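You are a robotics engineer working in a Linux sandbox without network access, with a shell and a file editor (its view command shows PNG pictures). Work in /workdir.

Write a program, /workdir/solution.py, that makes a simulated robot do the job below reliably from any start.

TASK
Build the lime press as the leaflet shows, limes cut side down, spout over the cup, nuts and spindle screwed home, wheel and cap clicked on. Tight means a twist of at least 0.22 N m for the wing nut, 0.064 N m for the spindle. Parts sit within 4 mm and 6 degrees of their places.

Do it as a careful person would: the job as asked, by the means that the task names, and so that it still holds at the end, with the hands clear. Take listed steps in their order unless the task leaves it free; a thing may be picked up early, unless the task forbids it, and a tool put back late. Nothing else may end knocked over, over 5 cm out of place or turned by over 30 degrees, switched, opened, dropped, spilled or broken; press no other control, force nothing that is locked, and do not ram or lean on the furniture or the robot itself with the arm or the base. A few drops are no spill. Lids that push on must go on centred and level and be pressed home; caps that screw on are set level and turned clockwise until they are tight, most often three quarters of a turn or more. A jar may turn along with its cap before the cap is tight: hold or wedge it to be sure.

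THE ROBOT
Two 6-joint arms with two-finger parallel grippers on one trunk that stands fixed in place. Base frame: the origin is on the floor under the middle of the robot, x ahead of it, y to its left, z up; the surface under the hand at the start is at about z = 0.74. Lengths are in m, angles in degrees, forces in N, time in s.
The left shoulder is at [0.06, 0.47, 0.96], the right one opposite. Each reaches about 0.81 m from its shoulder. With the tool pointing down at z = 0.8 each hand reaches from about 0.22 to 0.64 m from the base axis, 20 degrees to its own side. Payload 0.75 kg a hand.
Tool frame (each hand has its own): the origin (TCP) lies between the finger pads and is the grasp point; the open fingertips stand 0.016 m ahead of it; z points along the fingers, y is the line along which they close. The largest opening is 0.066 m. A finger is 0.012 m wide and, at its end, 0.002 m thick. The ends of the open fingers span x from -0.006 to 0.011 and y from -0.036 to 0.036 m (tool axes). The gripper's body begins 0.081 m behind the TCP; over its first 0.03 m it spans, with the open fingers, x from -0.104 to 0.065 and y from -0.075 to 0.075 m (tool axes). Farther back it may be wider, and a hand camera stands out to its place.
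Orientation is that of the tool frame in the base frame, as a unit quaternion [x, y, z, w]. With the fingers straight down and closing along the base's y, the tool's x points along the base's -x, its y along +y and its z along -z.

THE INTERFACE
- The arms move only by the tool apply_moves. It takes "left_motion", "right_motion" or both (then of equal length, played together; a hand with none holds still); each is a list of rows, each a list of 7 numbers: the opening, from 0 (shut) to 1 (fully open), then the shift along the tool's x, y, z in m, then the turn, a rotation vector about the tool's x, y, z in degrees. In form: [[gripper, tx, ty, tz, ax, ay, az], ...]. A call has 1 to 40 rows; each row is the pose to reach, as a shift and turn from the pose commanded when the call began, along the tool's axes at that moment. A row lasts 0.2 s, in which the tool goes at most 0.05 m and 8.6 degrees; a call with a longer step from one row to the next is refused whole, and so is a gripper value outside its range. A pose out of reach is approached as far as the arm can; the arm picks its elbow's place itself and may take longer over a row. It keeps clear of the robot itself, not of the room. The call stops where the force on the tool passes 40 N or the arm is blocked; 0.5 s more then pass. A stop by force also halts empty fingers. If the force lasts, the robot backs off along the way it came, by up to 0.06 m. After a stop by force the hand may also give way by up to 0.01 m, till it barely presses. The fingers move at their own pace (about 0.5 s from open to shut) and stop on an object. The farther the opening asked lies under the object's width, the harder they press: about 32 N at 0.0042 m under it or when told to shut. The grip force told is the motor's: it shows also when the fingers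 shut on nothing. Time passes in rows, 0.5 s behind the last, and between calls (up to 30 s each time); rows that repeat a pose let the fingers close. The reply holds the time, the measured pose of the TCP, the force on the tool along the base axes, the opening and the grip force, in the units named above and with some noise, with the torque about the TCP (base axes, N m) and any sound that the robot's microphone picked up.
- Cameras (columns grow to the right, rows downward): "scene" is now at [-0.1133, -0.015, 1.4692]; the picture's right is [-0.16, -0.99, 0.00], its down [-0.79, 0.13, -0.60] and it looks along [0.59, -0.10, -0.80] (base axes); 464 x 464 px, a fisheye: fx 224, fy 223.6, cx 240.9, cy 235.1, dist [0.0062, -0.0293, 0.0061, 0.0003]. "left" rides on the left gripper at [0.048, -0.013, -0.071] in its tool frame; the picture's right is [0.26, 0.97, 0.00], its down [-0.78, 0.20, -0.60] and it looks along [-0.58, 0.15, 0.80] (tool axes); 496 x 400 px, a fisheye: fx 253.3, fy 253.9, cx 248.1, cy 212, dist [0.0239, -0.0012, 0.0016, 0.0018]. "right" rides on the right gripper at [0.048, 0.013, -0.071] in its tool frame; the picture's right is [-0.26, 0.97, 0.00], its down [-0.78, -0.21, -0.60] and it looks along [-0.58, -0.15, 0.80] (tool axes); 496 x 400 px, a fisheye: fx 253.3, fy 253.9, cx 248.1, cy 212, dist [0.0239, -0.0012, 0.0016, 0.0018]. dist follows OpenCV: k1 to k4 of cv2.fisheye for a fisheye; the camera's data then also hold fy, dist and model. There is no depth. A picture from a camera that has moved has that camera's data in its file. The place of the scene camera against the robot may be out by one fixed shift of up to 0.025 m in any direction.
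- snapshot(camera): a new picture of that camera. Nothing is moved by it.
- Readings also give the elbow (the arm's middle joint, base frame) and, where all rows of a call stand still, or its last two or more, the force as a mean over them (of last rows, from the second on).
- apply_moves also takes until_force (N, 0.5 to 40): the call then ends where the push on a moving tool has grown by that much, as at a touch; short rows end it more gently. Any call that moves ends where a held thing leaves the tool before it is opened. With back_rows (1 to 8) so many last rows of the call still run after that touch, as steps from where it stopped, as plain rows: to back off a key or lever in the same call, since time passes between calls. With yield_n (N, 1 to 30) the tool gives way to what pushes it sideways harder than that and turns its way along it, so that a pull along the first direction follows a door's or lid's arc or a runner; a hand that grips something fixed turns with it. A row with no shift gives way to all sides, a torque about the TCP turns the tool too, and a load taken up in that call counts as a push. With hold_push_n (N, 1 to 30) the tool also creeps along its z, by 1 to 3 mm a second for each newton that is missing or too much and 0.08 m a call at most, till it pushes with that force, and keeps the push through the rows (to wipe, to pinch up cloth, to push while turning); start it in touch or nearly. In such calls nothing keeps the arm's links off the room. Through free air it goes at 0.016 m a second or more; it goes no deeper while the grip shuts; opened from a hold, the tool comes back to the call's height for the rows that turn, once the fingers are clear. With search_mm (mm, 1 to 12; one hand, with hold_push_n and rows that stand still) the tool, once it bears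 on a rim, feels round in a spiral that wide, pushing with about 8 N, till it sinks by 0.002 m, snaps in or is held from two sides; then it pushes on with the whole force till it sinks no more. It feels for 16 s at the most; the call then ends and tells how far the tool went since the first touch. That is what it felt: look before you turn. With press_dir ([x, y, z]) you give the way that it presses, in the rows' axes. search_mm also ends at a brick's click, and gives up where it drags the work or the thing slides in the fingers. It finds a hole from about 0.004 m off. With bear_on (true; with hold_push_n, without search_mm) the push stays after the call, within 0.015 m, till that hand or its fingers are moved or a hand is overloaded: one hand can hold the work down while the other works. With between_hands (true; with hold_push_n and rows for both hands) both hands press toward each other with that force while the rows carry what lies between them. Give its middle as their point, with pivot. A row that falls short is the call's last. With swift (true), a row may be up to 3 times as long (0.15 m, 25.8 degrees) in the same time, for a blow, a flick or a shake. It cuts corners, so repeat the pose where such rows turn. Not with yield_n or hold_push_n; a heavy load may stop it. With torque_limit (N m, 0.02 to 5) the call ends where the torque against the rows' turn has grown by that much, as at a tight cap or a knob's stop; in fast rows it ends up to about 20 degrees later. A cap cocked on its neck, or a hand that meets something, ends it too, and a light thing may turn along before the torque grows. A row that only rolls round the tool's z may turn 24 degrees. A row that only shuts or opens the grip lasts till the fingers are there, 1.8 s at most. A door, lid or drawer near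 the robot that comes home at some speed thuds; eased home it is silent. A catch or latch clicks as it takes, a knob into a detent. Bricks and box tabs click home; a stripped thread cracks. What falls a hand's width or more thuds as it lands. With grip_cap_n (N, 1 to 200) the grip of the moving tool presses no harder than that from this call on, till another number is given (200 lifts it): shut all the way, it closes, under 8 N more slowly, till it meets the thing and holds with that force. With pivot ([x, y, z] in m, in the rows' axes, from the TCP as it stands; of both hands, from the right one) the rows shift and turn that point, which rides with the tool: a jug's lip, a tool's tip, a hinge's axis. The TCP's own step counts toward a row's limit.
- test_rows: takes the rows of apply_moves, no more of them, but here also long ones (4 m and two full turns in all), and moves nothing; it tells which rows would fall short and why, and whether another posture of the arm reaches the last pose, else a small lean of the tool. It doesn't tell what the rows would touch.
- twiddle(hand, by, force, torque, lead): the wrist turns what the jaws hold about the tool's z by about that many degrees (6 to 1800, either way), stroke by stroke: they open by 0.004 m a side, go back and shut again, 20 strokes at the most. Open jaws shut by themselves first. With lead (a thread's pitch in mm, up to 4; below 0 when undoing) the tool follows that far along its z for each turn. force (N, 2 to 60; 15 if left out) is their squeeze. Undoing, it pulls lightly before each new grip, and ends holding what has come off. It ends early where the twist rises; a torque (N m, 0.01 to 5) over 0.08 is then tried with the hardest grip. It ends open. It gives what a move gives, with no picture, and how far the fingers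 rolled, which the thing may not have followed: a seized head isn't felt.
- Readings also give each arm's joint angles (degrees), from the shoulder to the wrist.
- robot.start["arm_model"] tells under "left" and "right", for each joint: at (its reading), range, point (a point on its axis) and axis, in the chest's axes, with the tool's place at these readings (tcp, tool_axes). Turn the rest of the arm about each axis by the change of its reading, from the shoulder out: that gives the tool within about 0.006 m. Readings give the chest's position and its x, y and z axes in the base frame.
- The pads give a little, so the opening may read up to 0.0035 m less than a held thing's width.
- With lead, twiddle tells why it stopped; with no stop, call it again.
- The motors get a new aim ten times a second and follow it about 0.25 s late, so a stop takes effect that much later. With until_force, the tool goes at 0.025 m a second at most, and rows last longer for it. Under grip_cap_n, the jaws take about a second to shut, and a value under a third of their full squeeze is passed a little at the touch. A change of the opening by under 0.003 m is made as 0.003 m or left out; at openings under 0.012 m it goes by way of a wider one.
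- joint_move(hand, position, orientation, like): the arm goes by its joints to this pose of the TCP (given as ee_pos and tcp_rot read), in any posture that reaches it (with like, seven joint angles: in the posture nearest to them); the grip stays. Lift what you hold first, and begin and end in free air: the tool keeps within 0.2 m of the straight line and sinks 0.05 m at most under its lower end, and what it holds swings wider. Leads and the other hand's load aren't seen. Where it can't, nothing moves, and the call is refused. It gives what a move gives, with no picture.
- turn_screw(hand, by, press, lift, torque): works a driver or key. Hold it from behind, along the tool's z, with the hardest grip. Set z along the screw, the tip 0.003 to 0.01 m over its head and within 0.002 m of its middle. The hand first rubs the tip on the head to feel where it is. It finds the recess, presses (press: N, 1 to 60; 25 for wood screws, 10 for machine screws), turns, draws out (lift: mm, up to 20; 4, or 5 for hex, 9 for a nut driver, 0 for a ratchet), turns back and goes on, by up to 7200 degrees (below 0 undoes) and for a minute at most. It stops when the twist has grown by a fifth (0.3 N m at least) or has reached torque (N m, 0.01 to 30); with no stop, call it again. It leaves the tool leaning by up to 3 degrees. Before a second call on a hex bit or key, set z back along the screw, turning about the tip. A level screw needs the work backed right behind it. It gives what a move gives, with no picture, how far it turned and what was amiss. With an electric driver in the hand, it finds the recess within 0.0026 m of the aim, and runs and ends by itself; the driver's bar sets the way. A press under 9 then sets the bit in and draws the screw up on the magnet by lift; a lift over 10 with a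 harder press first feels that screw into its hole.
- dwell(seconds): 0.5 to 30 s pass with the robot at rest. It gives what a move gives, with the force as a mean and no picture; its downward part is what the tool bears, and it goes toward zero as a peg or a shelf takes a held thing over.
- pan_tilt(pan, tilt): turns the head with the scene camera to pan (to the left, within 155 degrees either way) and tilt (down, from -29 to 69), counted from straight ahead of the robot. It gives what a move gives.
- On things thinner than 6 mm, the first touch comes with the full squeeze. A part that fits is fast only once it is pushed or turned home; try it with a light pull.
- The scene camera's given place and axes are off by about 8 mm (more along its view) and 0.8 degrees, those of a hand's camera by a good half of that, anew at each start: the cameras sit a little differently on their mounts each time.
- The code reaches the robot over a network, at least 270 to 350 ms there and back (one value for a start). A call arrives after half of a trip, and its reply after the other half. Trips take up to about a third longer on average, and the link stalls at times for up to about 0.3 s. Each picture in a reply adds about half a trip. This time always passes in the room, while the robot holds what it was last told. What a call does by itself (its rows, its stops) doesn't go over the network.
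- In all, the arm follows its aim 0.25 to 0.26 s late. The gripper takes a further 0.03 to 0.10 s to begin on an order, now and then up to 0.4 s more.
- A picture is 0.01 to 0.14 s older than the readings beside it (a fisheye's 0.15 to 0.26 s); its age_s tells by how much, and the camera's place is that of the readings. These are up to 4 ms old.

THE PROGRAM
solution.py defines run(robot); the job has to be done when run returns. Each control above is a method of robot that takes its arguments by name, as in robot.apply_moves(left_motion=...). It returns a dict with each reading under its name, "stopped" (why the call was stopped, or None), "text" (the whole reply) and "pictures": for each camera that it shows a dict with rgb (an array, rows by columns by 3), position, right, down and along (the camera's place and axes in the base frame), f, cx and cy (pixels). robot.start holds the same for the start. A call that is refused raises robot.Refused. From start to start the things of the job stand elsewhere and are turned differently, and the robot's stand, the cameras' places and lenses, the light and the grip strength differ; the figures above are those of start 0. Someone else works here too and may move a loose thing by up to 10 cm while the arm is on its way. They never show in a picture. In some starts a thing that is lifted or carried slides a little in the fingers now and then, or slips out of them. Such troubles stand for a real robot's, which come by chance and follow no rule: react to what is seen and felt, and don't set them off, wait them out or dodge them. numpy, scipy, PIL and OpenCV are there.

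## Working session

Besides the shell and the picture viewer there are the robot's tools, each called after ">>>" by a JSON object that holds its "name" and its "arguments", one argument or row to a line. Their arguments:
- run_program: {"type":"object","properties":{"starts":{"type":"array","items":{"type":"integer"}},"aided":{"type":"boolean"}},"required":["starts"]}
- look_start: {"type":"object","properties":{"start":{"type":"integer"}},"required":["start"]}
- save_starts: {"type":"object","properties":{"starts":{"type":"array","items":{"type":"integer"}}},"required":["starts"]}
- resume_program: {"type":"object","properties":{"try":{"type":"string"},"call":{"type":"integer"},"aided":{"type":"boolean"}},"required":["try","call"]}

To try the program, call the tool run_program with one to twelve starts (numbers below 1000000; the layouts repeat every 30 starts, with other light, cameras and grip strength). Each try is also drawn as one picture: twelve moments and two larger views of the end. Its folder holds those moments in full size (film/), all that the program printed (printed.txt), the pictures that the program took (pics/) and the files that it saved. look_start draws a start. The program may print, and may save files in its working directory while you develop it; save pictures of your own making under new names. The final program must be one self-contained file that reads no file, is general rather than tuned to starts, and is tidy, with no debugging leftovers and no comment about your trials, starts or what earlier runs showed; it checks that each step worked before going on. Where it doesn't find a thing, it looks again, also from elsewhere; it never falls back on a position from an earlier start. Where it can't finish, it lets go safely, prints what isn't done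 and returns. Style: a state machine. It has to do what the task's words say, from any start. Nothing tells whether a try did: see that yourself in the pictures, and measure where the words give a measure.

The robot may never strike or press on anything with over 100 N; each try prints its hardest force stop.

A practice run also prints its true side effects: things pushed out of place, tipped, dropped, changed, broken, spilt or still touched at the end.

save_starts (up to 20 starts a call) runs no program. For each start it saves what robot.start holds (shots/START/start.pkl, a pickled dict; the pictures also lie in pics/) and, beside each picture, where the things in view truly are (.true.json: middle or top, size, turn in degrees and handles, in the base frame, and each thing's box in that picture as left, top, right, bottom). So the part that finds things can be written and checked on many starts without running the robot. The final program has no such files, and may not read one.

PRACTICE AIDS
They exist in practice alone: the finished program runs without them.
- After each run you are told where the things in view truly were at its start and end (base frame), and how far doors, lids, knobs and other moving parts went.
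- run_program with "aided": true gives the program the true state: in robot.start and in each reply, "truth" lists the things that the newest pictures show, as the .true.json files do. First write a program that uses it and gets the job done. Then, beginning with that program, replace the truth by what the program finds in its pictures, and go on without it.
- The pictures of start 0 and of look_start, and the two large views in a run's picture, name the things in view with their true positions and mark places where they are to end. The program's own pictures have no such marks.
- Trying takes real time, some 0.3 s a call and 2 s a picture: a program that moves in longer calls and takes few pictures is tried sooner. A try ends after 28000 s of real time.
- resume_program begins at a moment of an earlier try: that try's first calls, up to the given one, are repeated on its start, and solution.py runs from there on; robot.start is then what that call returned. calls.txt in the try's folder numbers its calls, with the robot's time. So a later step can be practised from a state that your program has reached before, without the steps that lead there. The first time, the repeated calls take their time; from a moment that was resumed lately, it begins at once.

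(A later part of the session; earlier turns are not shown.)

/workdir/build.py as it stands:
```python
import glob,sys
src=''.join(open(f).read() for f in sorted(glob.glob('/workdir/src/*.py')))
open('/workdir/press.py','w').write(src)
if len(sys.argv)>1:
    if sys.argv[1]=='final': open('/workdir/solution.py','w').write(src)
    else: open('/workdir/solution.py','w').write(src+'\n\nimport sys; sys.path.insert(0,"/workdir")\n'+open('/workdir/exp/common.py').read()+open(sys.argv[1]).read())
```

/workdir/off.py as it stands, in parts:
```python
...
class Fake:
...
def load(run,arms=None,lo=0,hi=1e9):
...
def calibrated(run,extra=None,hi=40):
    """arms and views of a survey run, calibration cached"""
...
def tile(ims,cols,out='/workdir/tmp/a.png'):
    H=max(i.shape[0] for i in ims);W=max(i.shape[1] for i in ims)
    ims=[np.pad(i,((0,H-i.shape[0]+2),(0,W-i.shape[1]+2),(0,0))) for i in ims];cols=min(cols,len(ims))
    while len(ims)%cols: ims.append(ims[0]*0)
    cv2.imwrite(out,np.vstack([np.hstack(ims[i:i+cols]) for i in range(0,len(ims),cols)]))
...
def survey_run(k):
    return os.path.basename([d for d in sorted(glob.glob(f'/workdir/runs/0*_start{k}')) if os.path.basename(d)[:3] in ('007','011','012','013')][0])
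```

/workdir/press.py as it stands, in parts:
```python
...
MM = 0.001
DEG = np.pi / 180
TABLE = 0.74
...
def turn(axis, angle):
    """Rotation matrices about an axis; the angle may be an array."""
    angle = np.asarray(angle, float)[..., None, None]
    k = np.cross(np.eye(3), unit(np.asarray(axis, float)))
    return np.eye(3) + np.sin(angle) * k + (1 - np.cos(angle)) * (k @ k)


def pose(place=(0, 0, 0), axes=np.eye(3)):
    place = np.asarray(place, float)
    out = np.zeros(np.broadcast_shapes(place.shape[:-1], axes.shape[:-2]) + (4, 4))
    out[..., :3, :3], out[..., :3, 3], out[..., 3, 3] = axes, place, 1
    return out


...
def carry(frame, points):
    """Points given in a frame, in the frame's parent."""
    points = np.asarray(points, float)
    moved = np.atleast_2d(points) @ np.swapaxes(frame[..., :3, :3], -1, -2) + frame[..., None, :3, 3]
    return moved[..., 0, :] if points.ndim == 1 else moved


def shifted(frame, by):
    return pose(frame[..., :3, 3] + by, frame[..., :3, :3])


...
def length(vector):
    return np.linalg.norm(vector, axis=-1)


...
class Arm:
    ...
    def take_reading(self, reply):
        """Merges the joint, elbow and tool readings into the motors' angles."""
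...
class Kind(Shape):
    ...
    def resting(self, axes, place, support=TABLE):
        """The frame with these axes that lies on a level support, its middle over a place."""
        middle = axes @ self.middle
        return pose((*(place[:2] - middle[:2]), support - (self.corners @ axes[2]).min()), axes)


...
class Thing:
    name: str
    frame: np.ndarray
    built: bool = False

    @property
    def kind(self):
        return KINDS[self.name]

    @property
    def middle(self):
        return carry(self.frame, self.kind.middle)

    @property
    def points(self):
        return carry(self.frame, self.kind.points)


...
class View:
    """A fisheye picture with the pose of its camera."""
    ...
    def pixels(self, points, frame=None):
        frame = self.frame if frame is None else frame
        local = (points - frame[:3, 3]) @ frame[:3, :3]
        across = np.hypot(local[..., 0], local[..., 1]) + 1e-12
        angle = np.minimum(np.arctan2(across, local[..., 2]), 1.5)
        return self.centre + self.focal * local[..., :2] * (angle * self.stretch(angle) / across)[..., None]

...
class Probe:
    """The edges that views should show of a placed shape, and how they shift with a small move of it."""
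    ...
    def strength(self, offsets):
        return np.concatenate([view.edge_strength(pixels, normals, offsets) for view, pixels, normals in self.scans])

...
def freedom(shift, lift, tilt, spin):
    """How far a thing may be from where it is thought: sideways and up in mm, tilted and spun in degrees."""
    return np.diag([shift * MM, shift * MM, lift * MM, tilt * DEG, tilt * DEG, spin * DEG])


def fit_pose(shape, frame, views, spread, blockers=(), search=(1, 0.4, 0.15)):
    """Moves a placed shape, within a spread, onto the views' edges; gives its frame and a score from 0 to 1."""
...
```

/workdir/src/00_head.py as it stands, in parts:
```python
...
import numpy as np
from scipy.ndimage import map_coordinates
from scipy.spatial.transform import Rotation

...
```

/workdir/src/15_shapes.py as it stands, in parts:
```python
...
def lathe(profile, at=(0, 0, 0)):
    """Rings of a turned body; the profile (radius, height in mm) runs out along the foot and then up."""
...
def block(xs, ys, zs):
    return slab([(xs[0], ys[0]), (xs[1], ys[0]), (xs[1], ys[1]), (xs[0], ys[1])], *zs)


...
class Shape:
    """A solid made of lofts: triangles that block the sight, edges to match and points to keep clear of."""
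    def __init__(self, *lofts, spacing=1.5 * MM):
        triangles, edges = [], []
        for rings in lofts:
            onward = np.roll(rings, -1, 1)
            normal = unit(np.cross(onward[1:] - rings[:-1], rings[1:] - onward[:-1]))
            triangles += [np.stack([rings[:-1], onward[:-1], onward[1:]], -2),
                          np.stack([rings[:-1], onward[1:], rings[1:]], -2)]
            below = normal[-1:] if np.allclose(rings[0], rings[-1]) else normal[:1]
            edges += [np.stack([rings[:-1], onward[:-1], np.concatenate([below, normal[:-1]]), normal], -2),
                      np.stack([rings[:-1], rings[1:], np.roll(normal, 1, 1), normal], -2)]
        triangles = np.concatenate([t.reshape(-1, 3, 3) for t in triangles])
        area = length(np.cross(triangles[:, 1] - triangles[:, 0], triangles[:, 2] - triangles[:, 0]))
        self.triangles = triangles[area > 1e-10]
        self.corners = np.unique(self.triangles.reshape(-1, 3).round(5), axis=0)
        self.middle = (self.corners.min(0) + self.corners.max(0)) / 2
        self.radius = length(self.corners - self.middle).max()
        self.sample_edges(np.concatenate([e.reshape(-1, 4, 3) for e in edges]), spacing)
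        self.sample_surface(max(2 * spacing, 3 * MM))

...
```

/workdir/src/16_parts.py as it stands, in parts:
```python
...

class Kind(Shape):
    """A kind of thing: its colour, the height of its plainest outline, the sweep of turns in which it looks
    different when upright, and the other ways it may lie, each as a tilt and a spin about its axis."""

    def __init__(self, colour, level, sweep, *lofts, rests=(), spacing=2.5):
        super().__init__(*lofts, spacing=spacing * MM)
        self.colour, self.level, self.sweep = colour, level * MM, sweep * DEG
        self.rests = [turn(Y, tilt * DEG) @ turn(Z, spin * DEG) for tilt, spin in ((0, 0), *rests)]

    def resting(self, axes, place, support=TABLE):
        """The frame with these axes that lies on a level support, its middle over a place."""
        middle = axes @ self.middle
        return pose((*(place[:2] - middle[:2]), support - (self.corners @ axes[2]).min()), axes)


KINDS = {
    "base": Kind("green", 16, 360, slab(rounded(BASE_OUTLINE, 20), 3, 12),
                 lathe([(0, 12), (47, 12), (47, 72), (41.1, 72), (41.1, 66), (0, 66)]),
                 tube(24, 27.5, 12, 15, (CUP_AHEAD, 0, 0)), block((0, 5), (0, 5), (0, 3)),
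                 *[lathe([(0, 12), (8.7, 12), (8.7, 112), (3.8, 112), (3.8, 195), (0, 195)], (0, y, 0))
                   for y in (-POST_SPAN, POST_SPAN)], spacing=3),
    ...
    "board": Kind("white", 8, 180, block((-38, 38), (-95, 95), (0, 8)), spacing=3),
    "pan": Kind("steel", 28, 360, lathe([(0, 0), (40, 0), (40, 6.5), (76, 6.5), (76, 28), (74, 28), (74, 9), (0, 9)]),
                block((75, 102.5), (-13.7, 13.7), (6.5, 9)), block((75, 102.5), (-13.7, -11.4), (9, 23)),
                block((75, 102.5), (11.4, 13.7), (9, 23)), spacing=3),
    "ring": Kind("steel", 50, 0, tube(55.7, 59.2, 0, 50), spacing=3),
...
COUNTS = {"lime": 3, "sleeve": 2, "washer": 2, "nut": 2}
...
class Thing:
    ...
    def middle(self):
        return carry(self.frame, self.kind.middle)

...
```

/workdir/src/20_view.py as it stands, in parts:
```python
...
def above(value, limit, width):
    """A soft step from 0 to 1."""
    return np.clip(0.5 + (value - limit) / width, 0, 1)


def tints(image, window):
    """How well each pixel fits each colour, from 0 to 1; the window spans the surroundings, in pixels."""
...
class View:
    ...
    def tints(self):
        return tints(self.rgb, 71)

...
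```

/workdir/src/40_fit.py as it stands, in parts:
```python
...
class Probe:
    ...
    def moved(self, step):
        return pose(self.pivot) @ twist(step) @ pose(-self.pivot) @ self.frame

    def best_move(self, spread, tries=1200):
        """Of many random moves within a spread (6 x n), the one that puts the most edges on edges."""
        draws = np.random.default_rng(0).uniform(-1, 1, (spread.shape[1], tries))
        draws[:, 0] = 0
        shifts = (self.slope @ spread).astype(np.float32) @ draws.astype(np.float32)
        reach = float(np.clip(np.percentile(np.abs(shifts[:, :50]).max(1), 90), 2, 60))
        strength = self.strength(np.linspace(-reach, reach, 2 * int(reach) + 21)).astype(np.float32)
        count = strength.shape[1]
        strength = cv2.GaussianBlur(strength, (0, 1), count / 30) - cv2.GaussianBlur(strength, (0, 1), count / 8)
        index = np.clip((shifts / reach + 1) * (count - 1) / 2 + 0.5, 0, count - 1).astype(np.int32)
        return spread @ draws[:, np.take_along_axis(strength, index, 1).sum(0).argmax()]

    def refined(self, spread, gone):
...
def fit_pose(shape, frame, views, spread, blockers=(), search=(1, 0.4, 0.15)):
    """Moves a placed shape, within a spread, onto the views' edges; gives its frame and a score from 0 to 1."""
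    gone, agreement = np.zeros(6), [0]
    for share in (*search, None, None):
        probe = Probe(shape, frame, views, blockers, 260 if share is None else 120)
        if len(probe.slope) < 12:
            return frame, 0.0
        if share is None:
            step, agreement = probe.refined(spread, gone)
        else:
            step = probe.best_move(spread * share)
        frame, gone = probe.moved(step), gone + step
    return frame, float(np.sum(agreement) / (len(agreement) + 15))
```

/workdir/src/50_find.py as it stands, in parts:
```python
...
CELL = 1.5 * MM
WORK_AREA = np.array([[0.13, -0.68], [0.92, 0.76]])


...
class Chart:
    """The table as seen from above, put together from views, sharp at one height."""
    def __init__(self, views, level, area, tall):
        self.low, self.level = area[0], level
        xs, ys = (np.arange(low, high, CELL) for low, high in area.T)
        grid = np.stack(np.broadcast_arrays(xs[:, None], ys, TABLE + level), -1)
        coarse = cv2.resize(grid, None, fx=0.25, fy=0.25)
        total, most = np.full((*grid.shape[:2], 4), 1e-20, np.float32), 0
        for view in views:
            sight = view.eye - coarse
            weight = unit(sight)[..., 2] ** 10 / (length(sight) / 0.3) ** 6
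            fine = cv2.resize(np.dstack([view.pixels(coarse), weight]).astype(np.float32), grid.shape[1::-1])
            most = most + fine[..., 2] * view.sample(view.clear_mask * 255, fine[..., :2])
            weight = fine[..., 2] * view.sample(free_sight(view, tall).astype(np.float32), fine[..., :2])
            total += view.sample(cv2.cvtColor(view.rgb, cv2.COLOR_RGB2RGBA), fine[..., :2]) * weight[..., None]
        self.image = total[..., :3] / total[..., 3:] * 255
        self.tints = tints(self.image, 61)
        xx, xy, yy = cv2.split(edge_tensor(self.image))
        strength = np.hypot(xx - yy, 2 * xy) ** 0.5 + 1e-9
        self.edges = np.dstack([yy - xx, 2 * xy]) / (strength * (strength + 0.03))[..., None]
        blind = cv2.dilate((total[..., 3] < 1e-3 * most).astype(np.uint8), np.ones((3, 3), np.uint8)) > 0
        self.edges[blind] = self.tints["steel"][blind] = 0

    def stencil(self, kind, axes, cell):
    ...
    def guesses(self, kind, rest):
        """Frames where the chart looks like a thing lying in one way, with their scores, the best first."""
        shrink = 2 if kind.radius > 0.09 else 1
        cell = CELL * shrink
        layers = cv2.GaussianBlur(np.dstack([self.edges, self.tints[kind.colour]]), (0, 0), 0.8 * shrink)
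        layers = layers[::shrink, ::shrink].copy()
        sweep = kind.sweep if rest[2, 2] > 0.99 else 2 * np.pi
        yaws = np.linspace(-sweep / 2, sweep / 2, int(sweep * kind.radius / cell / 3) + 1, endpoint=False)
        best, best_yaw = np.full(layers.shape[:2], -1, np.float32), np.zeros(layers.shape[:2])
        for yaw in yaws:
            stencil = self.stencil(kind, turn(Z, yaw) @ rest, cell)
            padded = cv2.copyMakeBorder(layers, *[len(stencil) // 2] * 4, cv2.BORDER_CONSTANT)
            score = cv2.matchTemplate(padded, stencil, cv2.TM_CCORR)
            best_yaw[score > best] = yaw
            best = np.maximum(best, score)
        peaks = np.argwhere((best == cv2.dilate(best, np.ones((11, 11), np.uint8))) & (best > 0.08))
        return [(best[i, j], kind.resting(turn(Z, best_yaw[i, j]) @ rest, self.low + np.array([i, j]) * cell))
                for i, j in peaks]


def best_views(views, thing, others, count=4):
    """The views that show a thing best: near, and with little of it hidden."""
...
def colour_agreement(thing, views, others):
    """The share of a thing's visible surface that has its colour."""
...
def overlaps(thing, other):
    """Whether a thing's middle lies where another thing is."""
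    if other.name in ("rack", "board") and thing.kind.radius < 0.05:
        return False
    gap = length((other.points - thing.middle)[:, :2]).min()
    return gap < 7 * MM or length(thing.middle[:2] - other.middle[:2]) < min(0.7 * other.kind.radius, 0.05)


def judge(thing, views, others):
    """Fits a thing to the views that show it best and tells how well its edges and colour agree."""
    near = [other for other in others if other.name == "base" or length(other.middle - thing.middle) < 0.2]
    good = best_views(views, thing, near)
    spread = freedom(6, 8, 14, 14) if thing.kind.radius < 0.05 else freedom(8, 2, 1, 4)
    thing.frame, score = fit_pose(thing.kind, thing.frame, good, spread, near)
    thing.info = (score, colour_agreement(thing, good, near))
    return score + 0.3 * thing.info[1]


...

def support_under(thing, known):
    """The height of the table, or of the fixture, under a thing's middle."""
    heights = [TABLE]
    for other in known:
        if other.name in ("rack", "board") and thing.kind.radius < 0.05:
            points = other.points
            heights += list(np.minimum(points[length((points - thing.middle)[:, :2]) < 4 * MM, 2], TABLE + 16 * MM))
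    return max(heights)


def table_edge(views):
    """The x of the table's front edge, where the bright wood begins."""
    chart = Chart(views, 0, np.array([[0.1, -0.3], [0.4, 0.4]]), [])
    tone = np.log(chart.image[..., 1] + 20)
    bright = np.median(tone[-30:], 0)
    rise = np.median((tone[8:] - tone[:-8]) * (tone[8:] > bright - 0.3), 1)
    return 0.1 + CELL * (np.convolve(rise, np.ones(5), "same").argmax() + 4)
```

View /workdir/tmp/a.png

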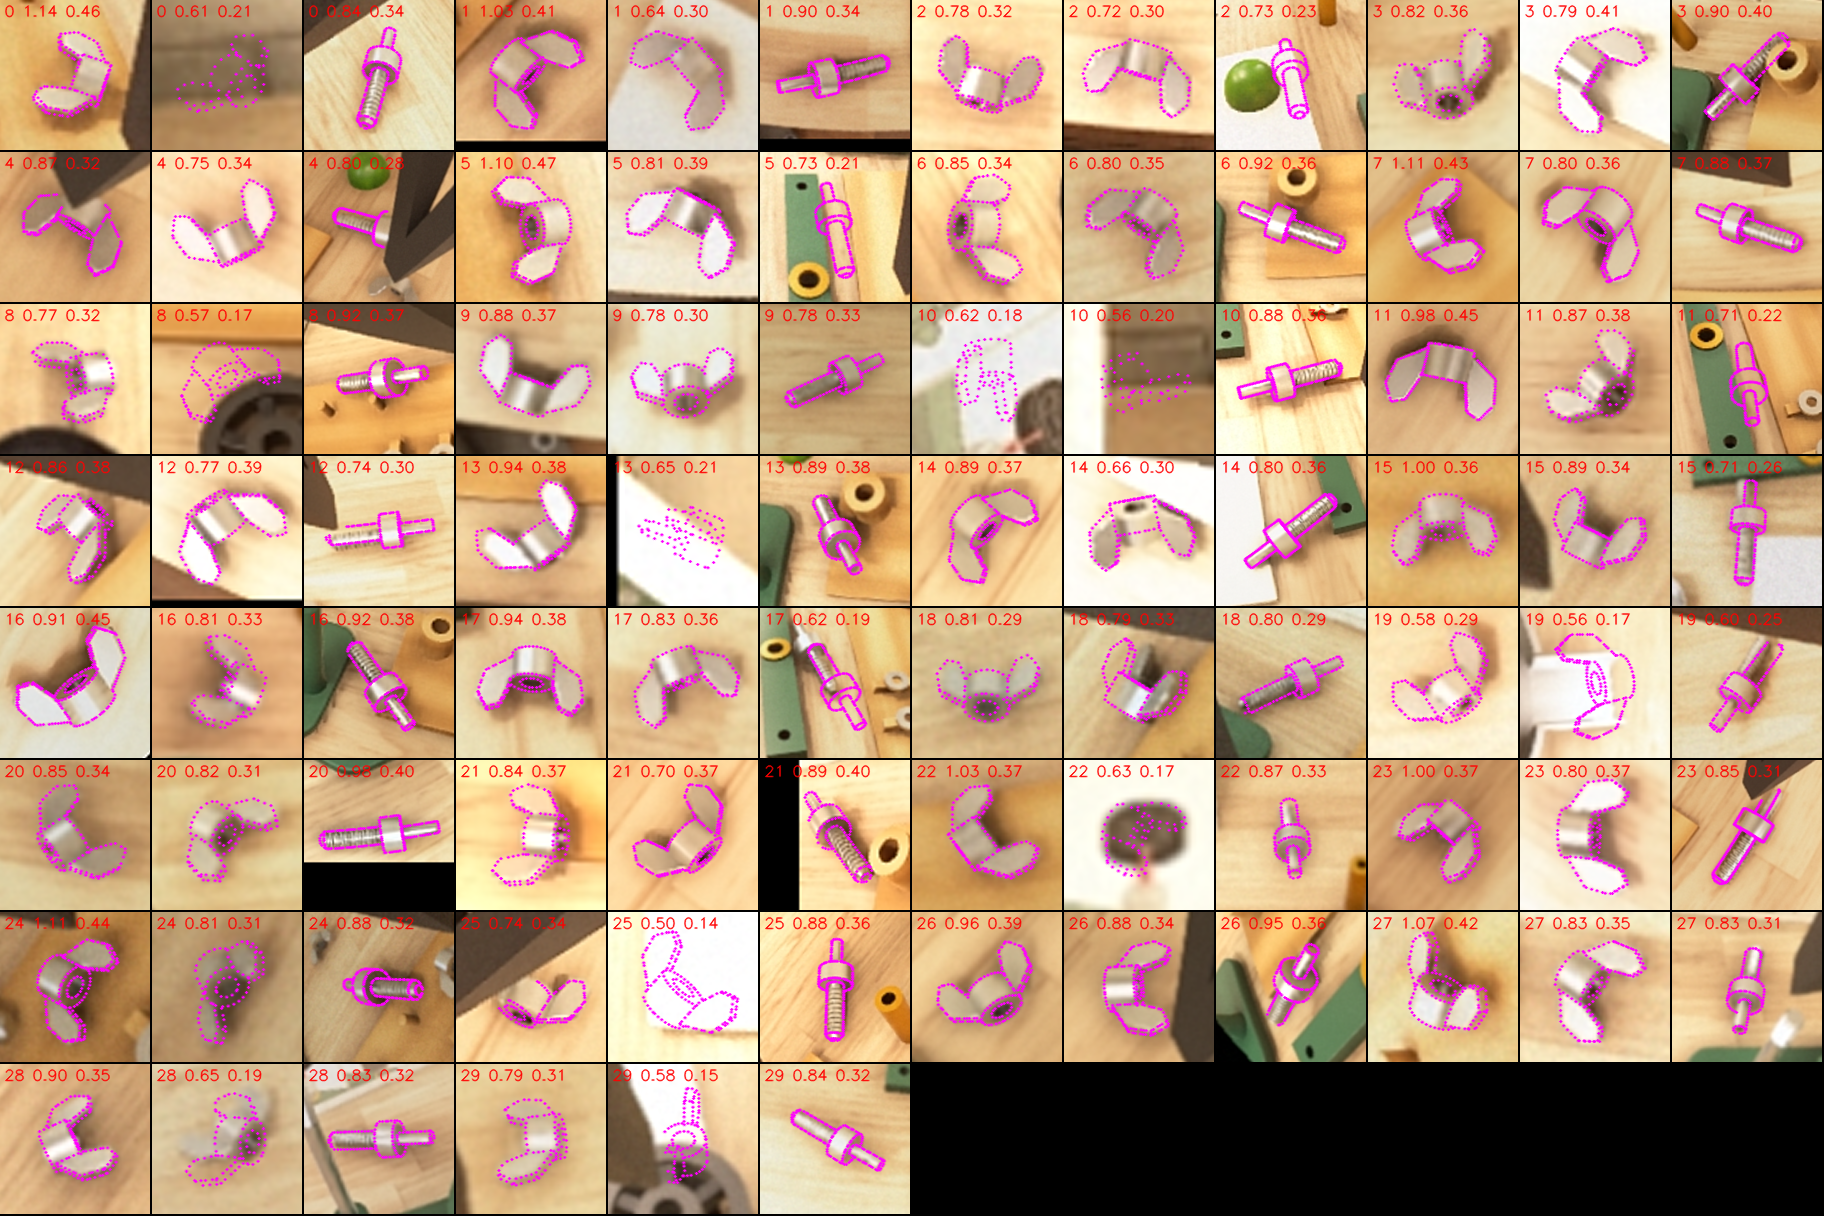

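```bash
cd /workdir; python3 - <<'EOF'
s=open('src/16_parts.py').read()
s=s.replace('''"pan": Kind("steel", 28, 360, lathe([(0, 0), (40, 0), (40, 6.5), (76, 6.5), (76, 28), (74, 28), (74, 9), (0, 9)]),
                block((75, 102.5), (-13.7, 13.7), (6.5, 9)), block((75, 102.5), (-13.7, -11.4), (9, 23)),
                block((75, 102.5), (11.4, 13.7), (9, 23)), spacing=3),''','''"pan": Kind("steel", 28, 0, lathe([(0, 0), (40, 0), (40, 6.5), (76, 6.5), (76, 28), (74, 28), (74, 9), (0, 9)]),
                *SPOUT, spacing=3),''')
s=s.replace('''

class Kind''','''SPOUT = [block((75, 102.5), ys, zs) for ys, zs in (((-13.7, 13.7), (6.5, 9)), ((-13.7, -11.4), (9, 23)),
                                                   ((11.4, 13.7), (9, 23)))]


class Kind''')
s=s.replace('''        middle = axes @ self.middle
''','''        middle = axes @ self.middle
''')
open('src/16_parts.py','w').write(s)
s=open('src/15_shapes.py').read()
s=s.replace("self.middle = (self.corners.min(0) + self.corners.max(0)) / 2","self.middle = (self.corners.min(0) + self.corners.max(0)) / 2 * Z")
open('src/15_shapes.py','w').write(s)
s=open('src/50_find.py').read()
s=s.replace("shrink = 2 if kind.radius > 0.09 else 1","shrink = 3 if kind.radius > 0.12 else 2 if kind.radius > 0.04 else 1")
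a=s.index('def judge(');b=s.index('def support_under')
s=s[:a]+'''def aim_spout(pan, views):
    """Turns a fitted pan about its axis to where the pictures show its spout."""
    spout, frames = Shape(*SPOUT), [pan.frame @ pose(axes=turn(Z, yaw * DEG)) for yaw in range(0, 360, 3)]
    probes = [Probe(spout, frame, views, (), 80) for frame in frames]
    scores = [probe.strength(np.arange(-1.5, 2)).max(1).sum() / (len(probe.slope) + 30) if probe.scans else 0
              for probe in probes]
    pan.frame = frames[np.argmax(scores)]


def judge(thing, views, others, spread=None):
    """Fits a thing to the views that show it best and tells how well its edges and colour agree."""
    near = [other for other in others if other is not thing
            and (other.name == "base" or length(other.middle - thing.middle) < 0.2)]
    good = best_views(views, thing, near)
    if spread is None:
        spread = freedom(6, 8, 14, 14) if thing.kind.radius < 0.05 else freedom(8, 2, 1, 4)
    thing.frame, score = fit_pose(thing.kind, thing.frame, good, spread, near)
    thing.info = (score, colour_agreement(thing, good, near))
    return score * min(1.0, 0.3 + 5 * thing.info[1])


def sightings(name, count, views, known, chart_at):
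    """Fitted things of a kind beside the known ones, with their scores."""
    kind, guesses, tried, found, sure = KINDS[name], [], [], [], []
    for rest in kind.rests:
        for level in [kind.level] if rest[2, 2] > 0.99 else [8 * MM, 18 * MM]:
            listed = [Thing(name, frame) for _, frame in sorted(chart_at(level).guesses(kind, rest), key=lambda g: -g[0])[:60]]
            guesses += enumerate(thing for thing in listed if not any(overlaps(thing, other) for other in known))
    for rank, thing in sorted(guesses, key=lambda guess: guess[0]):
        corners = carry(thing.frame, kind.corners[::20])
        if any(length(corners - other).max() < 8 * MM for other in tried):
            continue
        if (len(sure) >= count and rank > count) or rank > count + 7:
            break
        tried.append(corners)
        thing.frame = shifted(thing.frame, Z * (support_under(thing, known) - TABLE))
        found.append((judge(thing, views, known), thing))
        if found[-1][0] > SURE and not any(overlaps(thing, other) for other in sure):
            sure.append(thing)
    return found


def find(names, views, known, area):
    """The things, one for each of the names if it is seen, that the views show beside the known ones."""
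    found, charts = [], {}
    for group in SEARCH_ORDER:
        there = known + found
        masked = [thing for thing in there if thing.name not in ("rack", "board")]

        def chart_at(level):
            if (level, len(masked)) not in charts:
                charts[level, len(masked)] = Chart(views, level, area, masked)
            return charts[level, len(masked)]

        seen = [pair for name in group if name in names
                for pair in sightings(name, names.count(name), views, there, chart_at)]
        for score, thing in sorted(seen, key=lambda pair: -pair[0]):
            wanted = names.count(thing.name) > sum(other.name == thing.name for other in found)
            if wanted and score > DOUBTFUL and not any(overlaps(thing, other) for other in known + found):
                if thing.name == "pan":
                    aim_spout(thing, best_views(views, thing, there))
                    judge(thing, views, there)
                thing.score = score
                found.append(thing)
    return found


'''+s[b:]
s=s.replace('''[0.92, 0.76]])
''','''[0.85, 0.76]])
SURE, DOUBTFUL = 0.28, 0.2
SEARCH_ORDER = [("base",), ("leaflet", "rack", "board"),
                ("pan", "ring", "plate", "sieve", "crossbar", "lime", "wheel", "strainer", "cup", "cap", "sleeve"),
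                ("washer", "spindle", "nut")]
''')
s=s.replace('''    gap = length((other.points''','''    if thing.name == "leaflet":
        return thing.middle[0] < other.middle[0] and other.name == "base"
    gap = length((other.points''')
s=s.replace('''    return gap < 7 * MM or length(thing.middle[:2] - other.middle[:2]) < min(0.7 * other.kind.radius, 0.05)''','''    return gap < 6 * MM or length(thing.middle[:2] - other.middle[:2]) < min(0.7 * other.kind.radius, 0.05)''')
open('src/50_find.py','w').write(s)
EOF
python3 build.py; cat > det.py <<'EOF'
import off,press as P,numpy as np,sys,time,pickle
NAMES={'screw press base':'base','juice cup':'cup','pip strainer':'strainer','juice pan':'pan','slotted press ring':'ring','brass sieve':'sieve','lime half':'lime','press plate':'plate','brass sleeve':'sleeve','wing nut':'nut','hand wheel':'wheel','end cap':'cap'}
def truth(k): return sorted([(NAMES.get(t['name'],t['name']),np.array(t['centre']),t) for t in off.things(k)],key=lambda x:x[0]!='base')
ALL=[n for n in P.KINDS for _ in range(P.COUNTS.get(n,1))]
def mid(t): return P.carry(t.frame,(t.kind.corners.min(0)+t.kind.corners.max(0))/2)
def things(k):
    out=[]
    for n,f,s in pickle.load(open(f'/workdir/tmp/det{k}.pkl','rb'))[0]: out.append(P.Thing(n,f));out[-1].score=s
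    return out
if __name__=='__main__':
  for k in eval(sys.argv[1]):
    a,V=off.calibrated(off.survey_run(k));T=truth(k);t0=time.time();area=P.WORK_AREA.copy();area[0,0]=P.table_edge(V)+0.005
    known=P.find(ALL,V,[],area)
    T=[(nn,c+mid(known[0])-T[0][1],t) for nn,c,t in T]
    miss=[(nn,round(min([P.length(c-mid(th))*1e3 for th in known if th.name==nn]+[999]))) for nn,c,_ in T]
    print(k,f'{time.time()-t0:.0f}s','wrong',[m for m in miss if m[1]>12],'missing',[n for n in set(ALL) if ALL.count(n)>sum(t.name==n for t in known)],'weak',[(t.name,round(t.score,2)) for t in known if t.score<0.28],flush=True)
    pickle.dump(([(t.name,t.frame,t.score) for t in known],area[0,0]-0.005),open(f'tmp/det{k}.pkl','wb'))
EOF
cat > detall.sh <<'EOF'
export OMP_NUM_THREADS=1 OPENBLAS_NUM_THREADS=1
python3 det.py "list($1)[::2]" > tmp/d0.txt 2>&1 & python3 det.py "list($1)[1::2]" > tmp/d1.txt 2>&1; wait; cat tmp/d0.txt tmp/d1.txt
EOF
bash detall.sh "[0,2,5,8,10,11,13,17,19,21,22,24,25,29]"
```

```text
0 39s wrong [('cup', 999), ('nut', 244)] missing ['nut', 'cup'] weak []
5 36s wrong [] missing [] weak []
10 38s wrong [('sleeve', 170)] missing ['sleeve'] weak [('nut', 0.21)]
13 38s wrong [('cup', 999), ('nut', 270)] missing ['nut', 'cup'] weak []
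19 40s wrong [('nut', 112)] missing ['nut'] weak [('spindle', 0.24)]
22 27s wrong [('nut', 235)] missing ['nut'] weak []
25 26s wrong [] missing [] weak []
2 36s wrong [] missing [] weak [('spindle', 0.21)]
8 33s wrong [] missing ['nut'] weak []
11 36s wrong [] missing [] weak []
17 39s wrong [] missing ['spindle'] weak []
21 36s wrong [] missing [] weak []
24 30s wrong [] missing [] weak []
29 27s wrong [('nut', 442)] missing ['nut'] weak [('sieve', 0.22)]
```

```bash
cd /workdir; cat > tmp/m.py <<'EOF'
import off,det,pickle,numpy as np,press as P,cv2
ims=[]
for k,name in ((0,'nut'),(13,'nut'),(19,'nut'),(22,'nut'),(29,'nut'),(0,'cup'),(13,'cup'),(10,'sleeve')):
    a,V=off.calibrated(off.survey_run(k));T=det.truth(k);th=det.things(k)
    c=max([x[1]+det.mid(th[0])-T[0][1] for x in T if x[0]==name],key=lambda c:min([P.length(c-t.middle) for t in th if t.name==name]+[9]))
    kind=P.KINDS[name];known=[t for t in th if t.name not in('nut','spindle','washer')] if name=='nut' else th[:4]
    ch=P.Chart(V,0.008 if name=='nut' else kind.level,np.array([c[:2]-.07,c[:2]+.07]),[t for t in known if t.name not in('rack','board')])
    g=sorted(ch.guesses(kind,kind.rests[name=='nut']),key=lambda g:-g[0])[:3]
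    for s,f in g:
        t=P.Thing(name,f);o=[x.name for x in known if P.overlaps(t,x)];t.frame=P.shifted(f,P.Z*(P.support_under(t,known)-.74));sc=P.judge(t,V,known);print(k,name,round(s,2),round(P.length(t.middle-c)*1e3),o,np.round(t.info,2),end=' | ')
    print()
    ims+=[cv2.resize(np.clip(x,0,255).astype(np.uint8)[::-1,::-1],None,fx=2,fy=2) for x in (ch.image[...,::-1],np.dstack([P.length(ch.edges)*255]*2+[ch.tints[kind.colour]*255]))]
off.tile(ims,8)
EOF
python3 tmp/m.py
```

```text
0 nut 0.31 3 [] [0.35 0.36] | 0 nut 0.12 26 [] [0.08 0.04] | 0 nut 0.12 53 [] [0.09 0.05] | 
13 nut 0.28 2 [] [0.37 0.26] | 13 nut 0.17 61 [] [0.12 0.07] | 13 nut 0.15 57 [] [0.08 0.07] | 
19 nut 0.44 26 [] [0.16 0.93] | 19 nut 0.41 5 [] [0.27 0.82] | 19 nut 0.36 14 [] [0.23 0.67] | 
22 nut 0.48 7 [] [0.17 0.52] | 22 nut 0.37 46 [] [0.2  0.61] | 22 nut 0.25 49 [] [0.09 0.48] | 
29 nut 0.35 12 [] [0.16 0.27] | 29 nut 0.3 58 [] [0.09 0.57] | 29 nut 0.3 22 [] [0.15 0.52] | 
0 cup 0.75 1 [] [0.46 0.62] | 0 cup 0.57 19 [] [0.22 0.51] | 0 cup 0.3 49 [] [0.18 0.33] | 
13 cup 0.85 2 [] [0.52 0.74] | 13 cup 0.26 20 [] [0.19 0.53] | 13 cup 0.21 52 [] [0.16 0.19] | 
10 sleeve 0.82 1 [] [0.65 0.73] | 10 sleeve 0.6 52 [] [0.2  0.12] | 10 sleeve 0.45 67 [] [0.19 0.01] | 
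```

View /workdir/tmp/a.png

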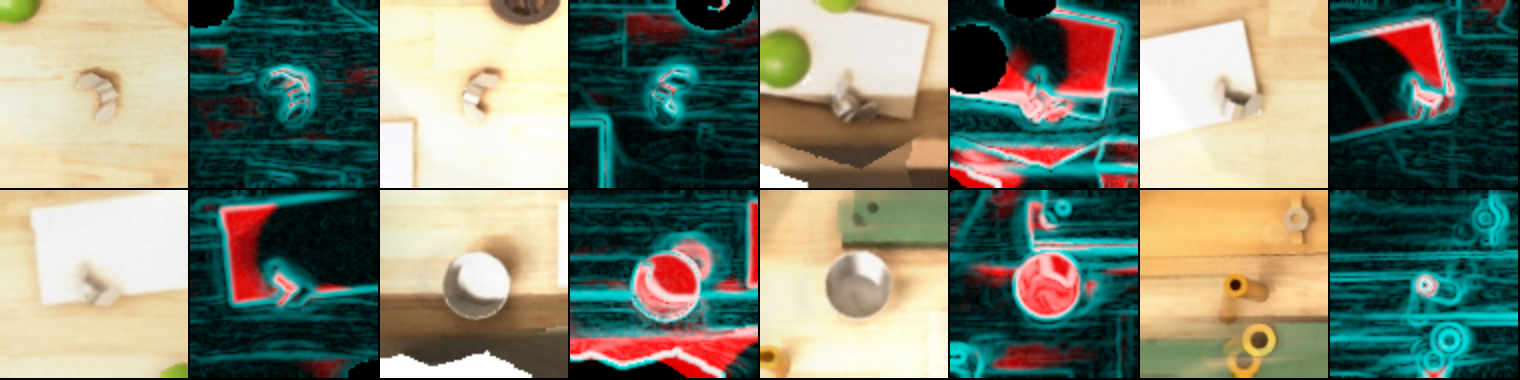

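```bash
cd /workdir; python3 - <<'EOF'
s=open('src/00_head.py').read()
s=s.replace("from scipy.ndimage import map_coordinates\n","from scipy.optimize import linear_sum_assignment\n")
open('src/00_head.py','w').write(s)
s=open('src/40_fit.py').read()
s=s.replace('''the one that puts the most edges on edges."""''','''the one that puts the most edges on edges, and its merit."""''')
s=s.replace('''        return spread @ draws[:, np.take_along_axis(strength, index, 1).sum(0).argmax()]
''','''        merit = np.take_along_axis(strength, index, 1).sum(0) / (len(index) + 15)
        return spread @ draws[:, merit.argmax()], merit.max()
''').replace("step = probe.best_move(spread * share)","step, _ = probe.best_move(spread * share)")
open('src/40_fit.py','w').write(s)
s=open('src/50_find.py').read()
s=s.replace('''        self.edges[blind] = self.tints["steel"][blind] = 0
''','''        self.edges[blind] = 0
        clutter = cv2.GaussianBlur(length(self.edges), (0, 0), 3) - length(cv2.GaussianBlur(self.edges, (0, 0), 3))
        self.tints["steel"] = 0.3 * self.tints["steel"] * ~blind + above(clutter, 0.22, 0.3)
''')
s=s.replace('''def sightings(''','''def explore(thing, views, others):
    """Tries a small thing in every way that it may lie at its place, keeps the best and gives its score."""
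    near = [other for other in others if other is not thing and length(other.middle - thing.middle) < 0.15]
    good, kind, options = best_views(views, thing, near, 3), thing.kind, []
    for rest in kind.rests:
        sweep = kind.sweep if rest[2, 2] > 0.99 else 2 * np.pi
        for yaw in np.arange(0, sweep + DEG, 20 * DEG):
            frame = kind.resting(turn(Z, yaw) @ rest, thing.middle, support_under(thing, others))
            probe = Probe(kind, frame, good, near, 70)
            if len(probe.slope) > 12:
                step, merit = probe.best_move(freedom(11, 5, 10, 11), 2500)
                options.append((merit, Thing(thing.name, probe.moved(step))))
    rivals = [thing] + [option for _, option in sorted(options, key=lambda pair: -pair[0])[:4]]
    scores = [judge(rival, views, [other for other in others if other is not thing]) for rival in rivals]
    thing.frame = rivals[np.argmax(scores)].frame
    return max(scores)


def sightings(''')
s=s.replace('''        corners = carry(thing.frame, kind.corners[::20])
        if any(length(corners - other).max() < 8 * MM for other in tried):
            continue
''','''        if any(length(thing.middle[:2] - other[:2]) < 9 * MM for other in tried):
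            continue
''').replace('''        tried.append(corners)
''','''        tried.append(thing.middle)
''').replace('''        found.append((judge(thing, views, known), thing))
        if found[-1][0] > SURE and''','''        score = judge(thing, views, known)
        if len(kind.rests) > 1 and len(sure) < count and 0.14 < score < SURE:
            score = explore(thing, views, known)
        found.append((score, thing))
        if score > SURE and''')
a=s.index('''        for score, thing in sorted(seen''')
b=s.index('def support_under')
s=s[:a]+'''        for thing in assign([name for name in names if name in group], seen, there):
            if thing.name == "pan":
                aim_spout(thing, best_views(views, thing, there))
                judge(thing, views, there)
            found.append(thing)
    return found


'''+s[b:]
s=s.replace('''def find(''','''def assign(names, seen, known):
    """Shares the spots where something is seen out among the names, so that the scores add up highest."""
    spots = []
    for score, thing in sorted(seen, key=lambda pair: -pair[0]):
        thing.score = score
        if score > DOUBTFUL and not any(overlaps(thing, other) for other in known):
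            spot = next((spot for spot in spots if overlaps(thing, spot["first"])), None)
            if spot is None:
                spots.append(spot := {"first": thing})
            spot.setdefault(thing.name, thing)
    table = np.array([[spot[name].score if name in spot else 0 for spot in spots] for name in names])
    rows, columns = linear_sum_assignment(table.reshape(len(names), len(spots)), maximize=True)
    return [spots[column][names[row]] for row, column in zip(rows, columns) if table[row, column] > 0]


def find(''')
open('src/50_find.py','w').write(s)
EOF
python3 build.py; bash detall.sh "[0,2,5,8,10,11,13,17,19,21,22,24,25,29]"
```

```text
0 29s wrong [('cup', 999)] missing ['cup'] weak []
5 32s wrong [] missing [] weak []
10 31s wrong [('sleeve', 170)] missing ['sleeve'] weak [('nut', 0.21)]
13 36s wrong [('cup', 999)] missing ['cup'] weak []
19 32s wrong [('cup', 999), ('nut', 113)] missing ['cup'] weak [('spindle', 0.24)]
22 26s wrong [] missing [] weak []
25 41s wrong [] missing [] weak []
2 38s wrong [] missing [] weak [('spindle', 0.23)]
8 28s wrong [('sleeve', 28)] missing [] weak []
11 30s wrong [('sleeve', 27)] missing [] weak []
17 36s wrong [] missing ['spindle'] weak []
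21 27s wrong [] missing [] weak []
24 24s wrong [] missing [] weak []
29 44s wrong [] missing [] weak [('sieve', 0.22)]
```

```bash
cd /workdir; cat > tmp/m.py <<'EOF'
import off,det,pickle,numpy as np,press as P,cv2,sys
old=P.assign
def spy(names,seen,known):
    r=old(names,seen,known)
    for s,t in sorted(seen,key=lambda p:-p[0]):
        if t.name in want and s>.13: print('  ',t.name,'*' if t in r else '',t.middle.round(3),f'up{t.frame[2,2]:.1f}',round(s,2),np.round(t.info,2),[o.name for o in known if P.overlaps(t,o)])
    return r
P.assign=spy
for k,want in ((0,('cup','wheel','strainer')),(10,('sleeve','cap')),(8,('sleeve',)),(17,('spindle',)),(29,('sieve',))):
    a,V=off.calibrated(off.survey_run(k));area=P.WORK_AREA.copy();area[0,0]=P.table_edge(V)+0.005;print(k)
    th=det.things(k);known=[t for t in th if t.name not in want and t.name not in('nut','washer','spindle')]
    P.find([n for n in det.ALL if n in want],V,known,area)
EOF
python3 tmp/m.py
```

```text
0
   wheel * [ 0.231 -0.383  0.747] up1.0 0.57 [0.57 0.34] []
   strainer * [0.265 0.254 0.751] up1.0 0.51 [0.51 0.47] []
   wheel  [0.265 0.254 0.755] up1.0 0.36 [0.36 0.42] []
   cup  [0.266 0.25  0.749] up1.0 0.34 [0.34 0.73] []
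   strainer  [ 0.236 -0.389  0.742] up0.9 0.29 [0.29 0.35] []
   cup  [ 0.236 -0.381  0.762] up1.0 0.28 [0.28 0.64] []
10
   sleeve * [ 0.316 -0.219  0.773] up1.0 0.64 [0.64 0.47] []
   cap * [ 0.239 -0.185  0.749] up1.0 0.62 [0.62 0.81] []
   sleeve * [ 0.315 -0.272  0.737] up-0.0 0.32 [0.43 0.09] []
   sleeve  [ 0.33  -0.23   0.748] up-0.0 0.19 [0.18 0.14] []
   sleeve  [ 0.29  -0.273  0.74 ] up0.0 0.14 [0.34 0.02] []
8
   sleeve * [ 0.456 -0.07   0.765] up1.0 0.62 [0.62 0.78] []
   sleeve * [ 0.772 -0.373  0.746] up0.1 0.37 [0.37 0.57] []
   sleeve  [ 0.767 -0.373  0.745] up0.1 0.34 [0.34 0.62] []
   sleeve  [ 0.753 -0.374  0.747] up-0.1 0.25 [0.25 0.49] []
   sleeve  [ 0.47  -0.066  0.755] up-0.2 0.22 [0.22 0.38] []
   sleeve  [ 0.701 -0.376  0.767] up1.0 0.14 [0.15 0.12] []
17
   spindle  [ 0.44  -0.211  0.748] up-0.0 0.2 [0.18 0.71] []
   spindle  [ 0.524 -0.049  0.745] up-0.0 0.18 [0.15 0.72] []
   spindle  [ 0.543 -0.045  0.743] up-0.1 0.17 [0.17 0.6 ] []
   spindle  [ 0.295 -0.093  0.753] up-0.2 0.17 [0.16 0.34] []
   spindle  [ 0.515 -0.216  0.77 ] up0.2 0.15 [0.15 0.23] []
   spindle  [ 0.44  -0.312  0.778] up1.0 0.13 [0.13 0.44] []
   spindle  [ 0.49  -0.045  0.748] up0.1 0.13 [0.13 0.76] []
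29
   sieve * [0.34  0.59  0.754] up1.0 0.22 [0.4  0.05] []
```

```bash
cd /workdir; python3 - <<'EOF'
s=open('src/50_find.py').read()
s=s.replace('''        if any(length(thing.middle[:2] - other[:2]) < 9 * MM for other in tried):
            continue
''','''        spot = np.append(thing.middle[:2], thing.frame[2, 2])
        if any(length(spot - other) < 9 * MM for other in tried):
            continue
''').replace("tried.append(thing.middle)","tried.append(spot)")
s=s.replace("freedom(11, 5, 10, 11), 2500","freedom(0.45 * kind.radius / MM, 5, 10, 11), 3000")
s=s.replace("score * min(1.0, 0.3 + 5 * thing.info[1])","score * min(1.0, (0.3 if thing.kind.radius < 0.05 else 0.7) + 4 * thing.info[1])")
s=s.replace("if overlaps(thing, spot[\"first\"])), None)","if length(thing.middle[:2] - spot[\"middle\"]) < 0.6 * min(thing.kind.radius, spot[\"radius\"])), None)").replace('{"first": thing}','{"middle": thing.middle[:2], "radius": thing.kind.radius}')
s=s.replace('''    rows, columns = linear_sum''','''    rows, columns = linear_sum''')
s=s.replace('''        if score > DOUBTFUL and not any(overlaps(thing, other) for other in known):
''','''        rivals = [spot[thing.name] for spot in spots if thing.name in spot]
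        if score > DOUBTFUL and not any(overlaps(thing, other) for other in known + rivals):
''')
open('src/50_find.py','w').write(s)
s=open('det.py').read().replace("+0.005","-0.03").replace("area[0,0]-0.005","area[0,0]+0.03")
open('det.py','w').write(s)
EOF
python3 build.py; bash detall.sh "range(30)"
```

```text
Still running in the background as job /tmp/bash_jobs.1000/ca2cc559b042 (pid 3541).
```

```bash
cd /workdir; cat tmp/d0.txt tmp/d1.txt | sort -n
```

```text
0 61s wrong [] missing [] weak []
1 62s wrong [('cup', 526)] missing [] weak [('cup', 0.26)]
2 49s wrong [] missing [] weak []
3 57s wrong [('cup', 999)] missing ['cup'] weak [('nut', 0.23)]
4 52s wrong [('cup', 333)] missing [] weak []
5 61s wrong [('sieve', 999)] missing ['sieve'] weak []
6 64s wrong [('cup', 393)] missing [] weak []
7 65s wrong [] missing [] weak []
8 52s wrong [] missing [] weak []
9 63s wrong [] missing [] weak []
10 52s wrong [('nut', 315)] missing [] weak [('nut', 0.21)]
11 53s wrong [] missing [] weak []
12 54s wrong [] missing [] weak []
13 60s wrong [('cup', 999)] missing ['cup'] weak []
14 50s wrong [] missing [] weak []
15 58s wrong [] missing [] weak [('spindle', 0.26)]
16 53s wrong [] missing [] weak []
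17 61s wrong [] missing [] weak [('spindle', 0.24)]
18 51s wrong [] missing [] weak []
19 33s wrong [] missing [] weak [('spindle', 0.24)]
20 34s wrong [] missing [] weak []
21 42s wrong [('sleeve', 179)] missing [] weak []
22 42s wrong [] missing [] weak []
23 52s wrong [('cup', 999)] missing ['cup'] weak []
24 51s wrong [('sieve', 999)] missing ['sieve'] weak []
26 46s wrong [] missing [] weak []
```

```bash
cd /workdir; sleep 60; cat > tmp/m.py <<'EOF'
import off,det,pickle,numpy as np,press as P,cv2,sys
for k,name in ((3,'cup'),(13,'cup'),(5,'sieve'),(21,'sleeve')):
    a,V=off.calibrated(off.survey_run(k));area=P.WORK_AREA.copy();area[0,0]=P.table_edge(V)-0.03
    th=det.things(k);known=th[:4];kind=P.KINDS[name];print(k,[c for n,c,_ in det.truth(k) if n==name])
    ch=P.Chart(V,kind.level,area,th[:2])
    for s,f in sorted(ch.guesses(kind,kind.rests[0]),key=lambda g:-g[0])[:5]:
        t=P.Thing(name,f);o=[x.name for x in known if P.overlaps(t,x)];sc=P.judge(t,V,known);print('  ',round(s,2),f[:2,3],o,round(sc,2),np.round(t.info,2))
EOF
python3 tmp/m.py
```

```text
3 [array([0.267, 0.031, 0.76 ])]
   0.8 [ 0.528 -0.397] [] 0.3 [0.3 0.6]
   0.75 [0.271 0.149] [] 0.37 [0.37 0.55]
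   0.73 [0.268 0.031] [] 0.54 [0.54 0.64]
   0.52 [ 0.406 -0.211] [] 0.16 [0.18 0.15]
   0.42 [ 0.33  -0.265] [] 0.21 [0.21 0.48]
13 [array([ 0.35 , -0.128,  0.76 ])]
   0.85 [ 0.431 -0.46 ] [] 0.28 [0.28 0.5 ]
   0.79 [0.264 0.084] [] 0.29 [0.29 0.57]
   0.77 [ 0.346 -0.131] [] 0.52 [0.52 0.7 ]
   0.42 [ 0.397 -0.233] [] 0.16 [0.18 0.15]
   0.41 [ 0.234 -0.355] [] 0.19 [0.26 0.11]
5 [array([0.308, 0.411, 0.752])]
   0.57 [0.313 0.253] [] 0.41 [0.59 0.  ]
   0.47 [0.487 0.412] [] 0.18 [0.26 0.  ]
   0.41 [0.31  0.412] [] 0.49 [0.49 0.32]
   0.23 [0.268 0.148] [] 0.13 [0.19 0.  ]
   0.22 [0.517 0.22 ] [] 0.09 [0.13 0.  ]
21 [array([ 0.529, -0.465,  0.765]), array([ 0.293, -0.239,  0.765])]
   0.87 [ 0.538 -0.46 ] [] 0.65 [0.65 0.8 ]
   0.63 [ 0.46  -0.218] [] 0.21 [0.21 0.4 ]
   0.55 [ 0.633 -0.389] [] 0.07 [0.23 0.  ]
   0.51 [ 0.603 -0.146] [] 0.22 [0.29 0.12]
   0.51 [ 0.298 -0.235] [] 0.58 [0.58 0.73]
```

```bash
cd /workdir; python3 - <<'EOF'
s=open('src/50_find.py').read()
a=s.index('def sightings(');b=s.index('def assign(')
s=s[:a]+'''def sightings(name, count, views, known, chart_at):
    """Fitted things of a kind beside the known ones, with their scores."""
    kind, found = KINDS[name], []
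    for rest in kind.rests:
        levels = [kind.level] if rest[2, 2] > 0.99 else [8 * MM, 18 * MM]
        guesses, tried = [guess for level in levels for guess in chart_at(level).guesses(kind, rest)], []
        for _, frame in sorted(guesses, key=lambda guess: -guess[0]):
            thing = Thing(name, frame)
            if any(length(thing.middle - spot) < 9 * MM for spot in tried) or any(overlaps(thing, o) for o in known):
                continue
            tried.append(thing.middle)
            thing.frame = shifted(frame, Z * (support_under(thing, known) - TABLE))
            thing.score = judge(thing, views, known)
            found.append(thing)
            if len(tried) >= count + (2 if kind.radius > 0.1 else 5):
                break
    found.sort(key=lambda thing: -thing.score)
    if len(kind.rests) > 1:
        for thing in found[:count + 5]:
            sure = [other for other in found if other.score > SURE]
            if len(assign([name] * count, sure, known)) < count and not any(overlaps(thing, other) for other in sure):
                thing.score = explore(thing, views, known)
    return found


'''+s[b:]
s=s.replace('''    for score, thing in sorted(seen, key=lambda pair: -pair[0]):
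        thing.score = score
''','''    for thing in sorted(seen, key=lambda thing: -thing.score):
''').replace("if score > DOUBTFUL and not","if thing.score > DOUBTFUL and not").replace('''seen = [pair for name in group if name in names
                for pair in''','''seen = [thing for name in group if name in names
                for thing in''')
open('src/50_find.py','w').write(s)
s=open('src/16_parts.py').read()
s=s.replace("    built: bool = False\n","    score: float = 0.0\n    built: bool = False\n")
open('src/16_parts.py','w').write(s)
EOF
python3 build.py; cp press.py tmp/press_det.py; (bash detall.sh "range(30)" > tmp/dall.txt 2>&1 &) ; cat > tmp/m2.py <<'EOF'
import off,press as P,numpy as np,cv2,itertools
ims=[]
for k in (0,5):
    f=off.Fake(off.survey_run(k));v=P.View(f.start['pictures']['scene']);a,_=off.calibrated(off.survey_run(k))
    im=cv2.resize(np.ascontiguousarray(v.rgb[...,::-1]),None,fx=5,fy=5,interpolation=cv2.INTER_CUBIC)
    for arm in a:
        arm.take_reading(f.start);T=arm.tool
        for b in [((-35,35),(-75,75),(-125,-81)),((-104,-20),(-30,30),(-150,-81)),((25,65),(-35,35),(-111,-60))]:
            C=np.array(list(itertools.product(*b)))*1e-3
            for p,q in itertools.combinations(C,2):
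                if (p!=q).sum()==1: cv2.polylines(im,[((v.pixels(P.carry(T,np.linspace(p,q,5)))+.5)*5).astype(np.int32)],False,(255,0,255),1)
    ims.append(im[500:1100,450:1800])
off.tile(ims,1)
EOF
python3 tmp/m2.py
```

```text
(no output)
```

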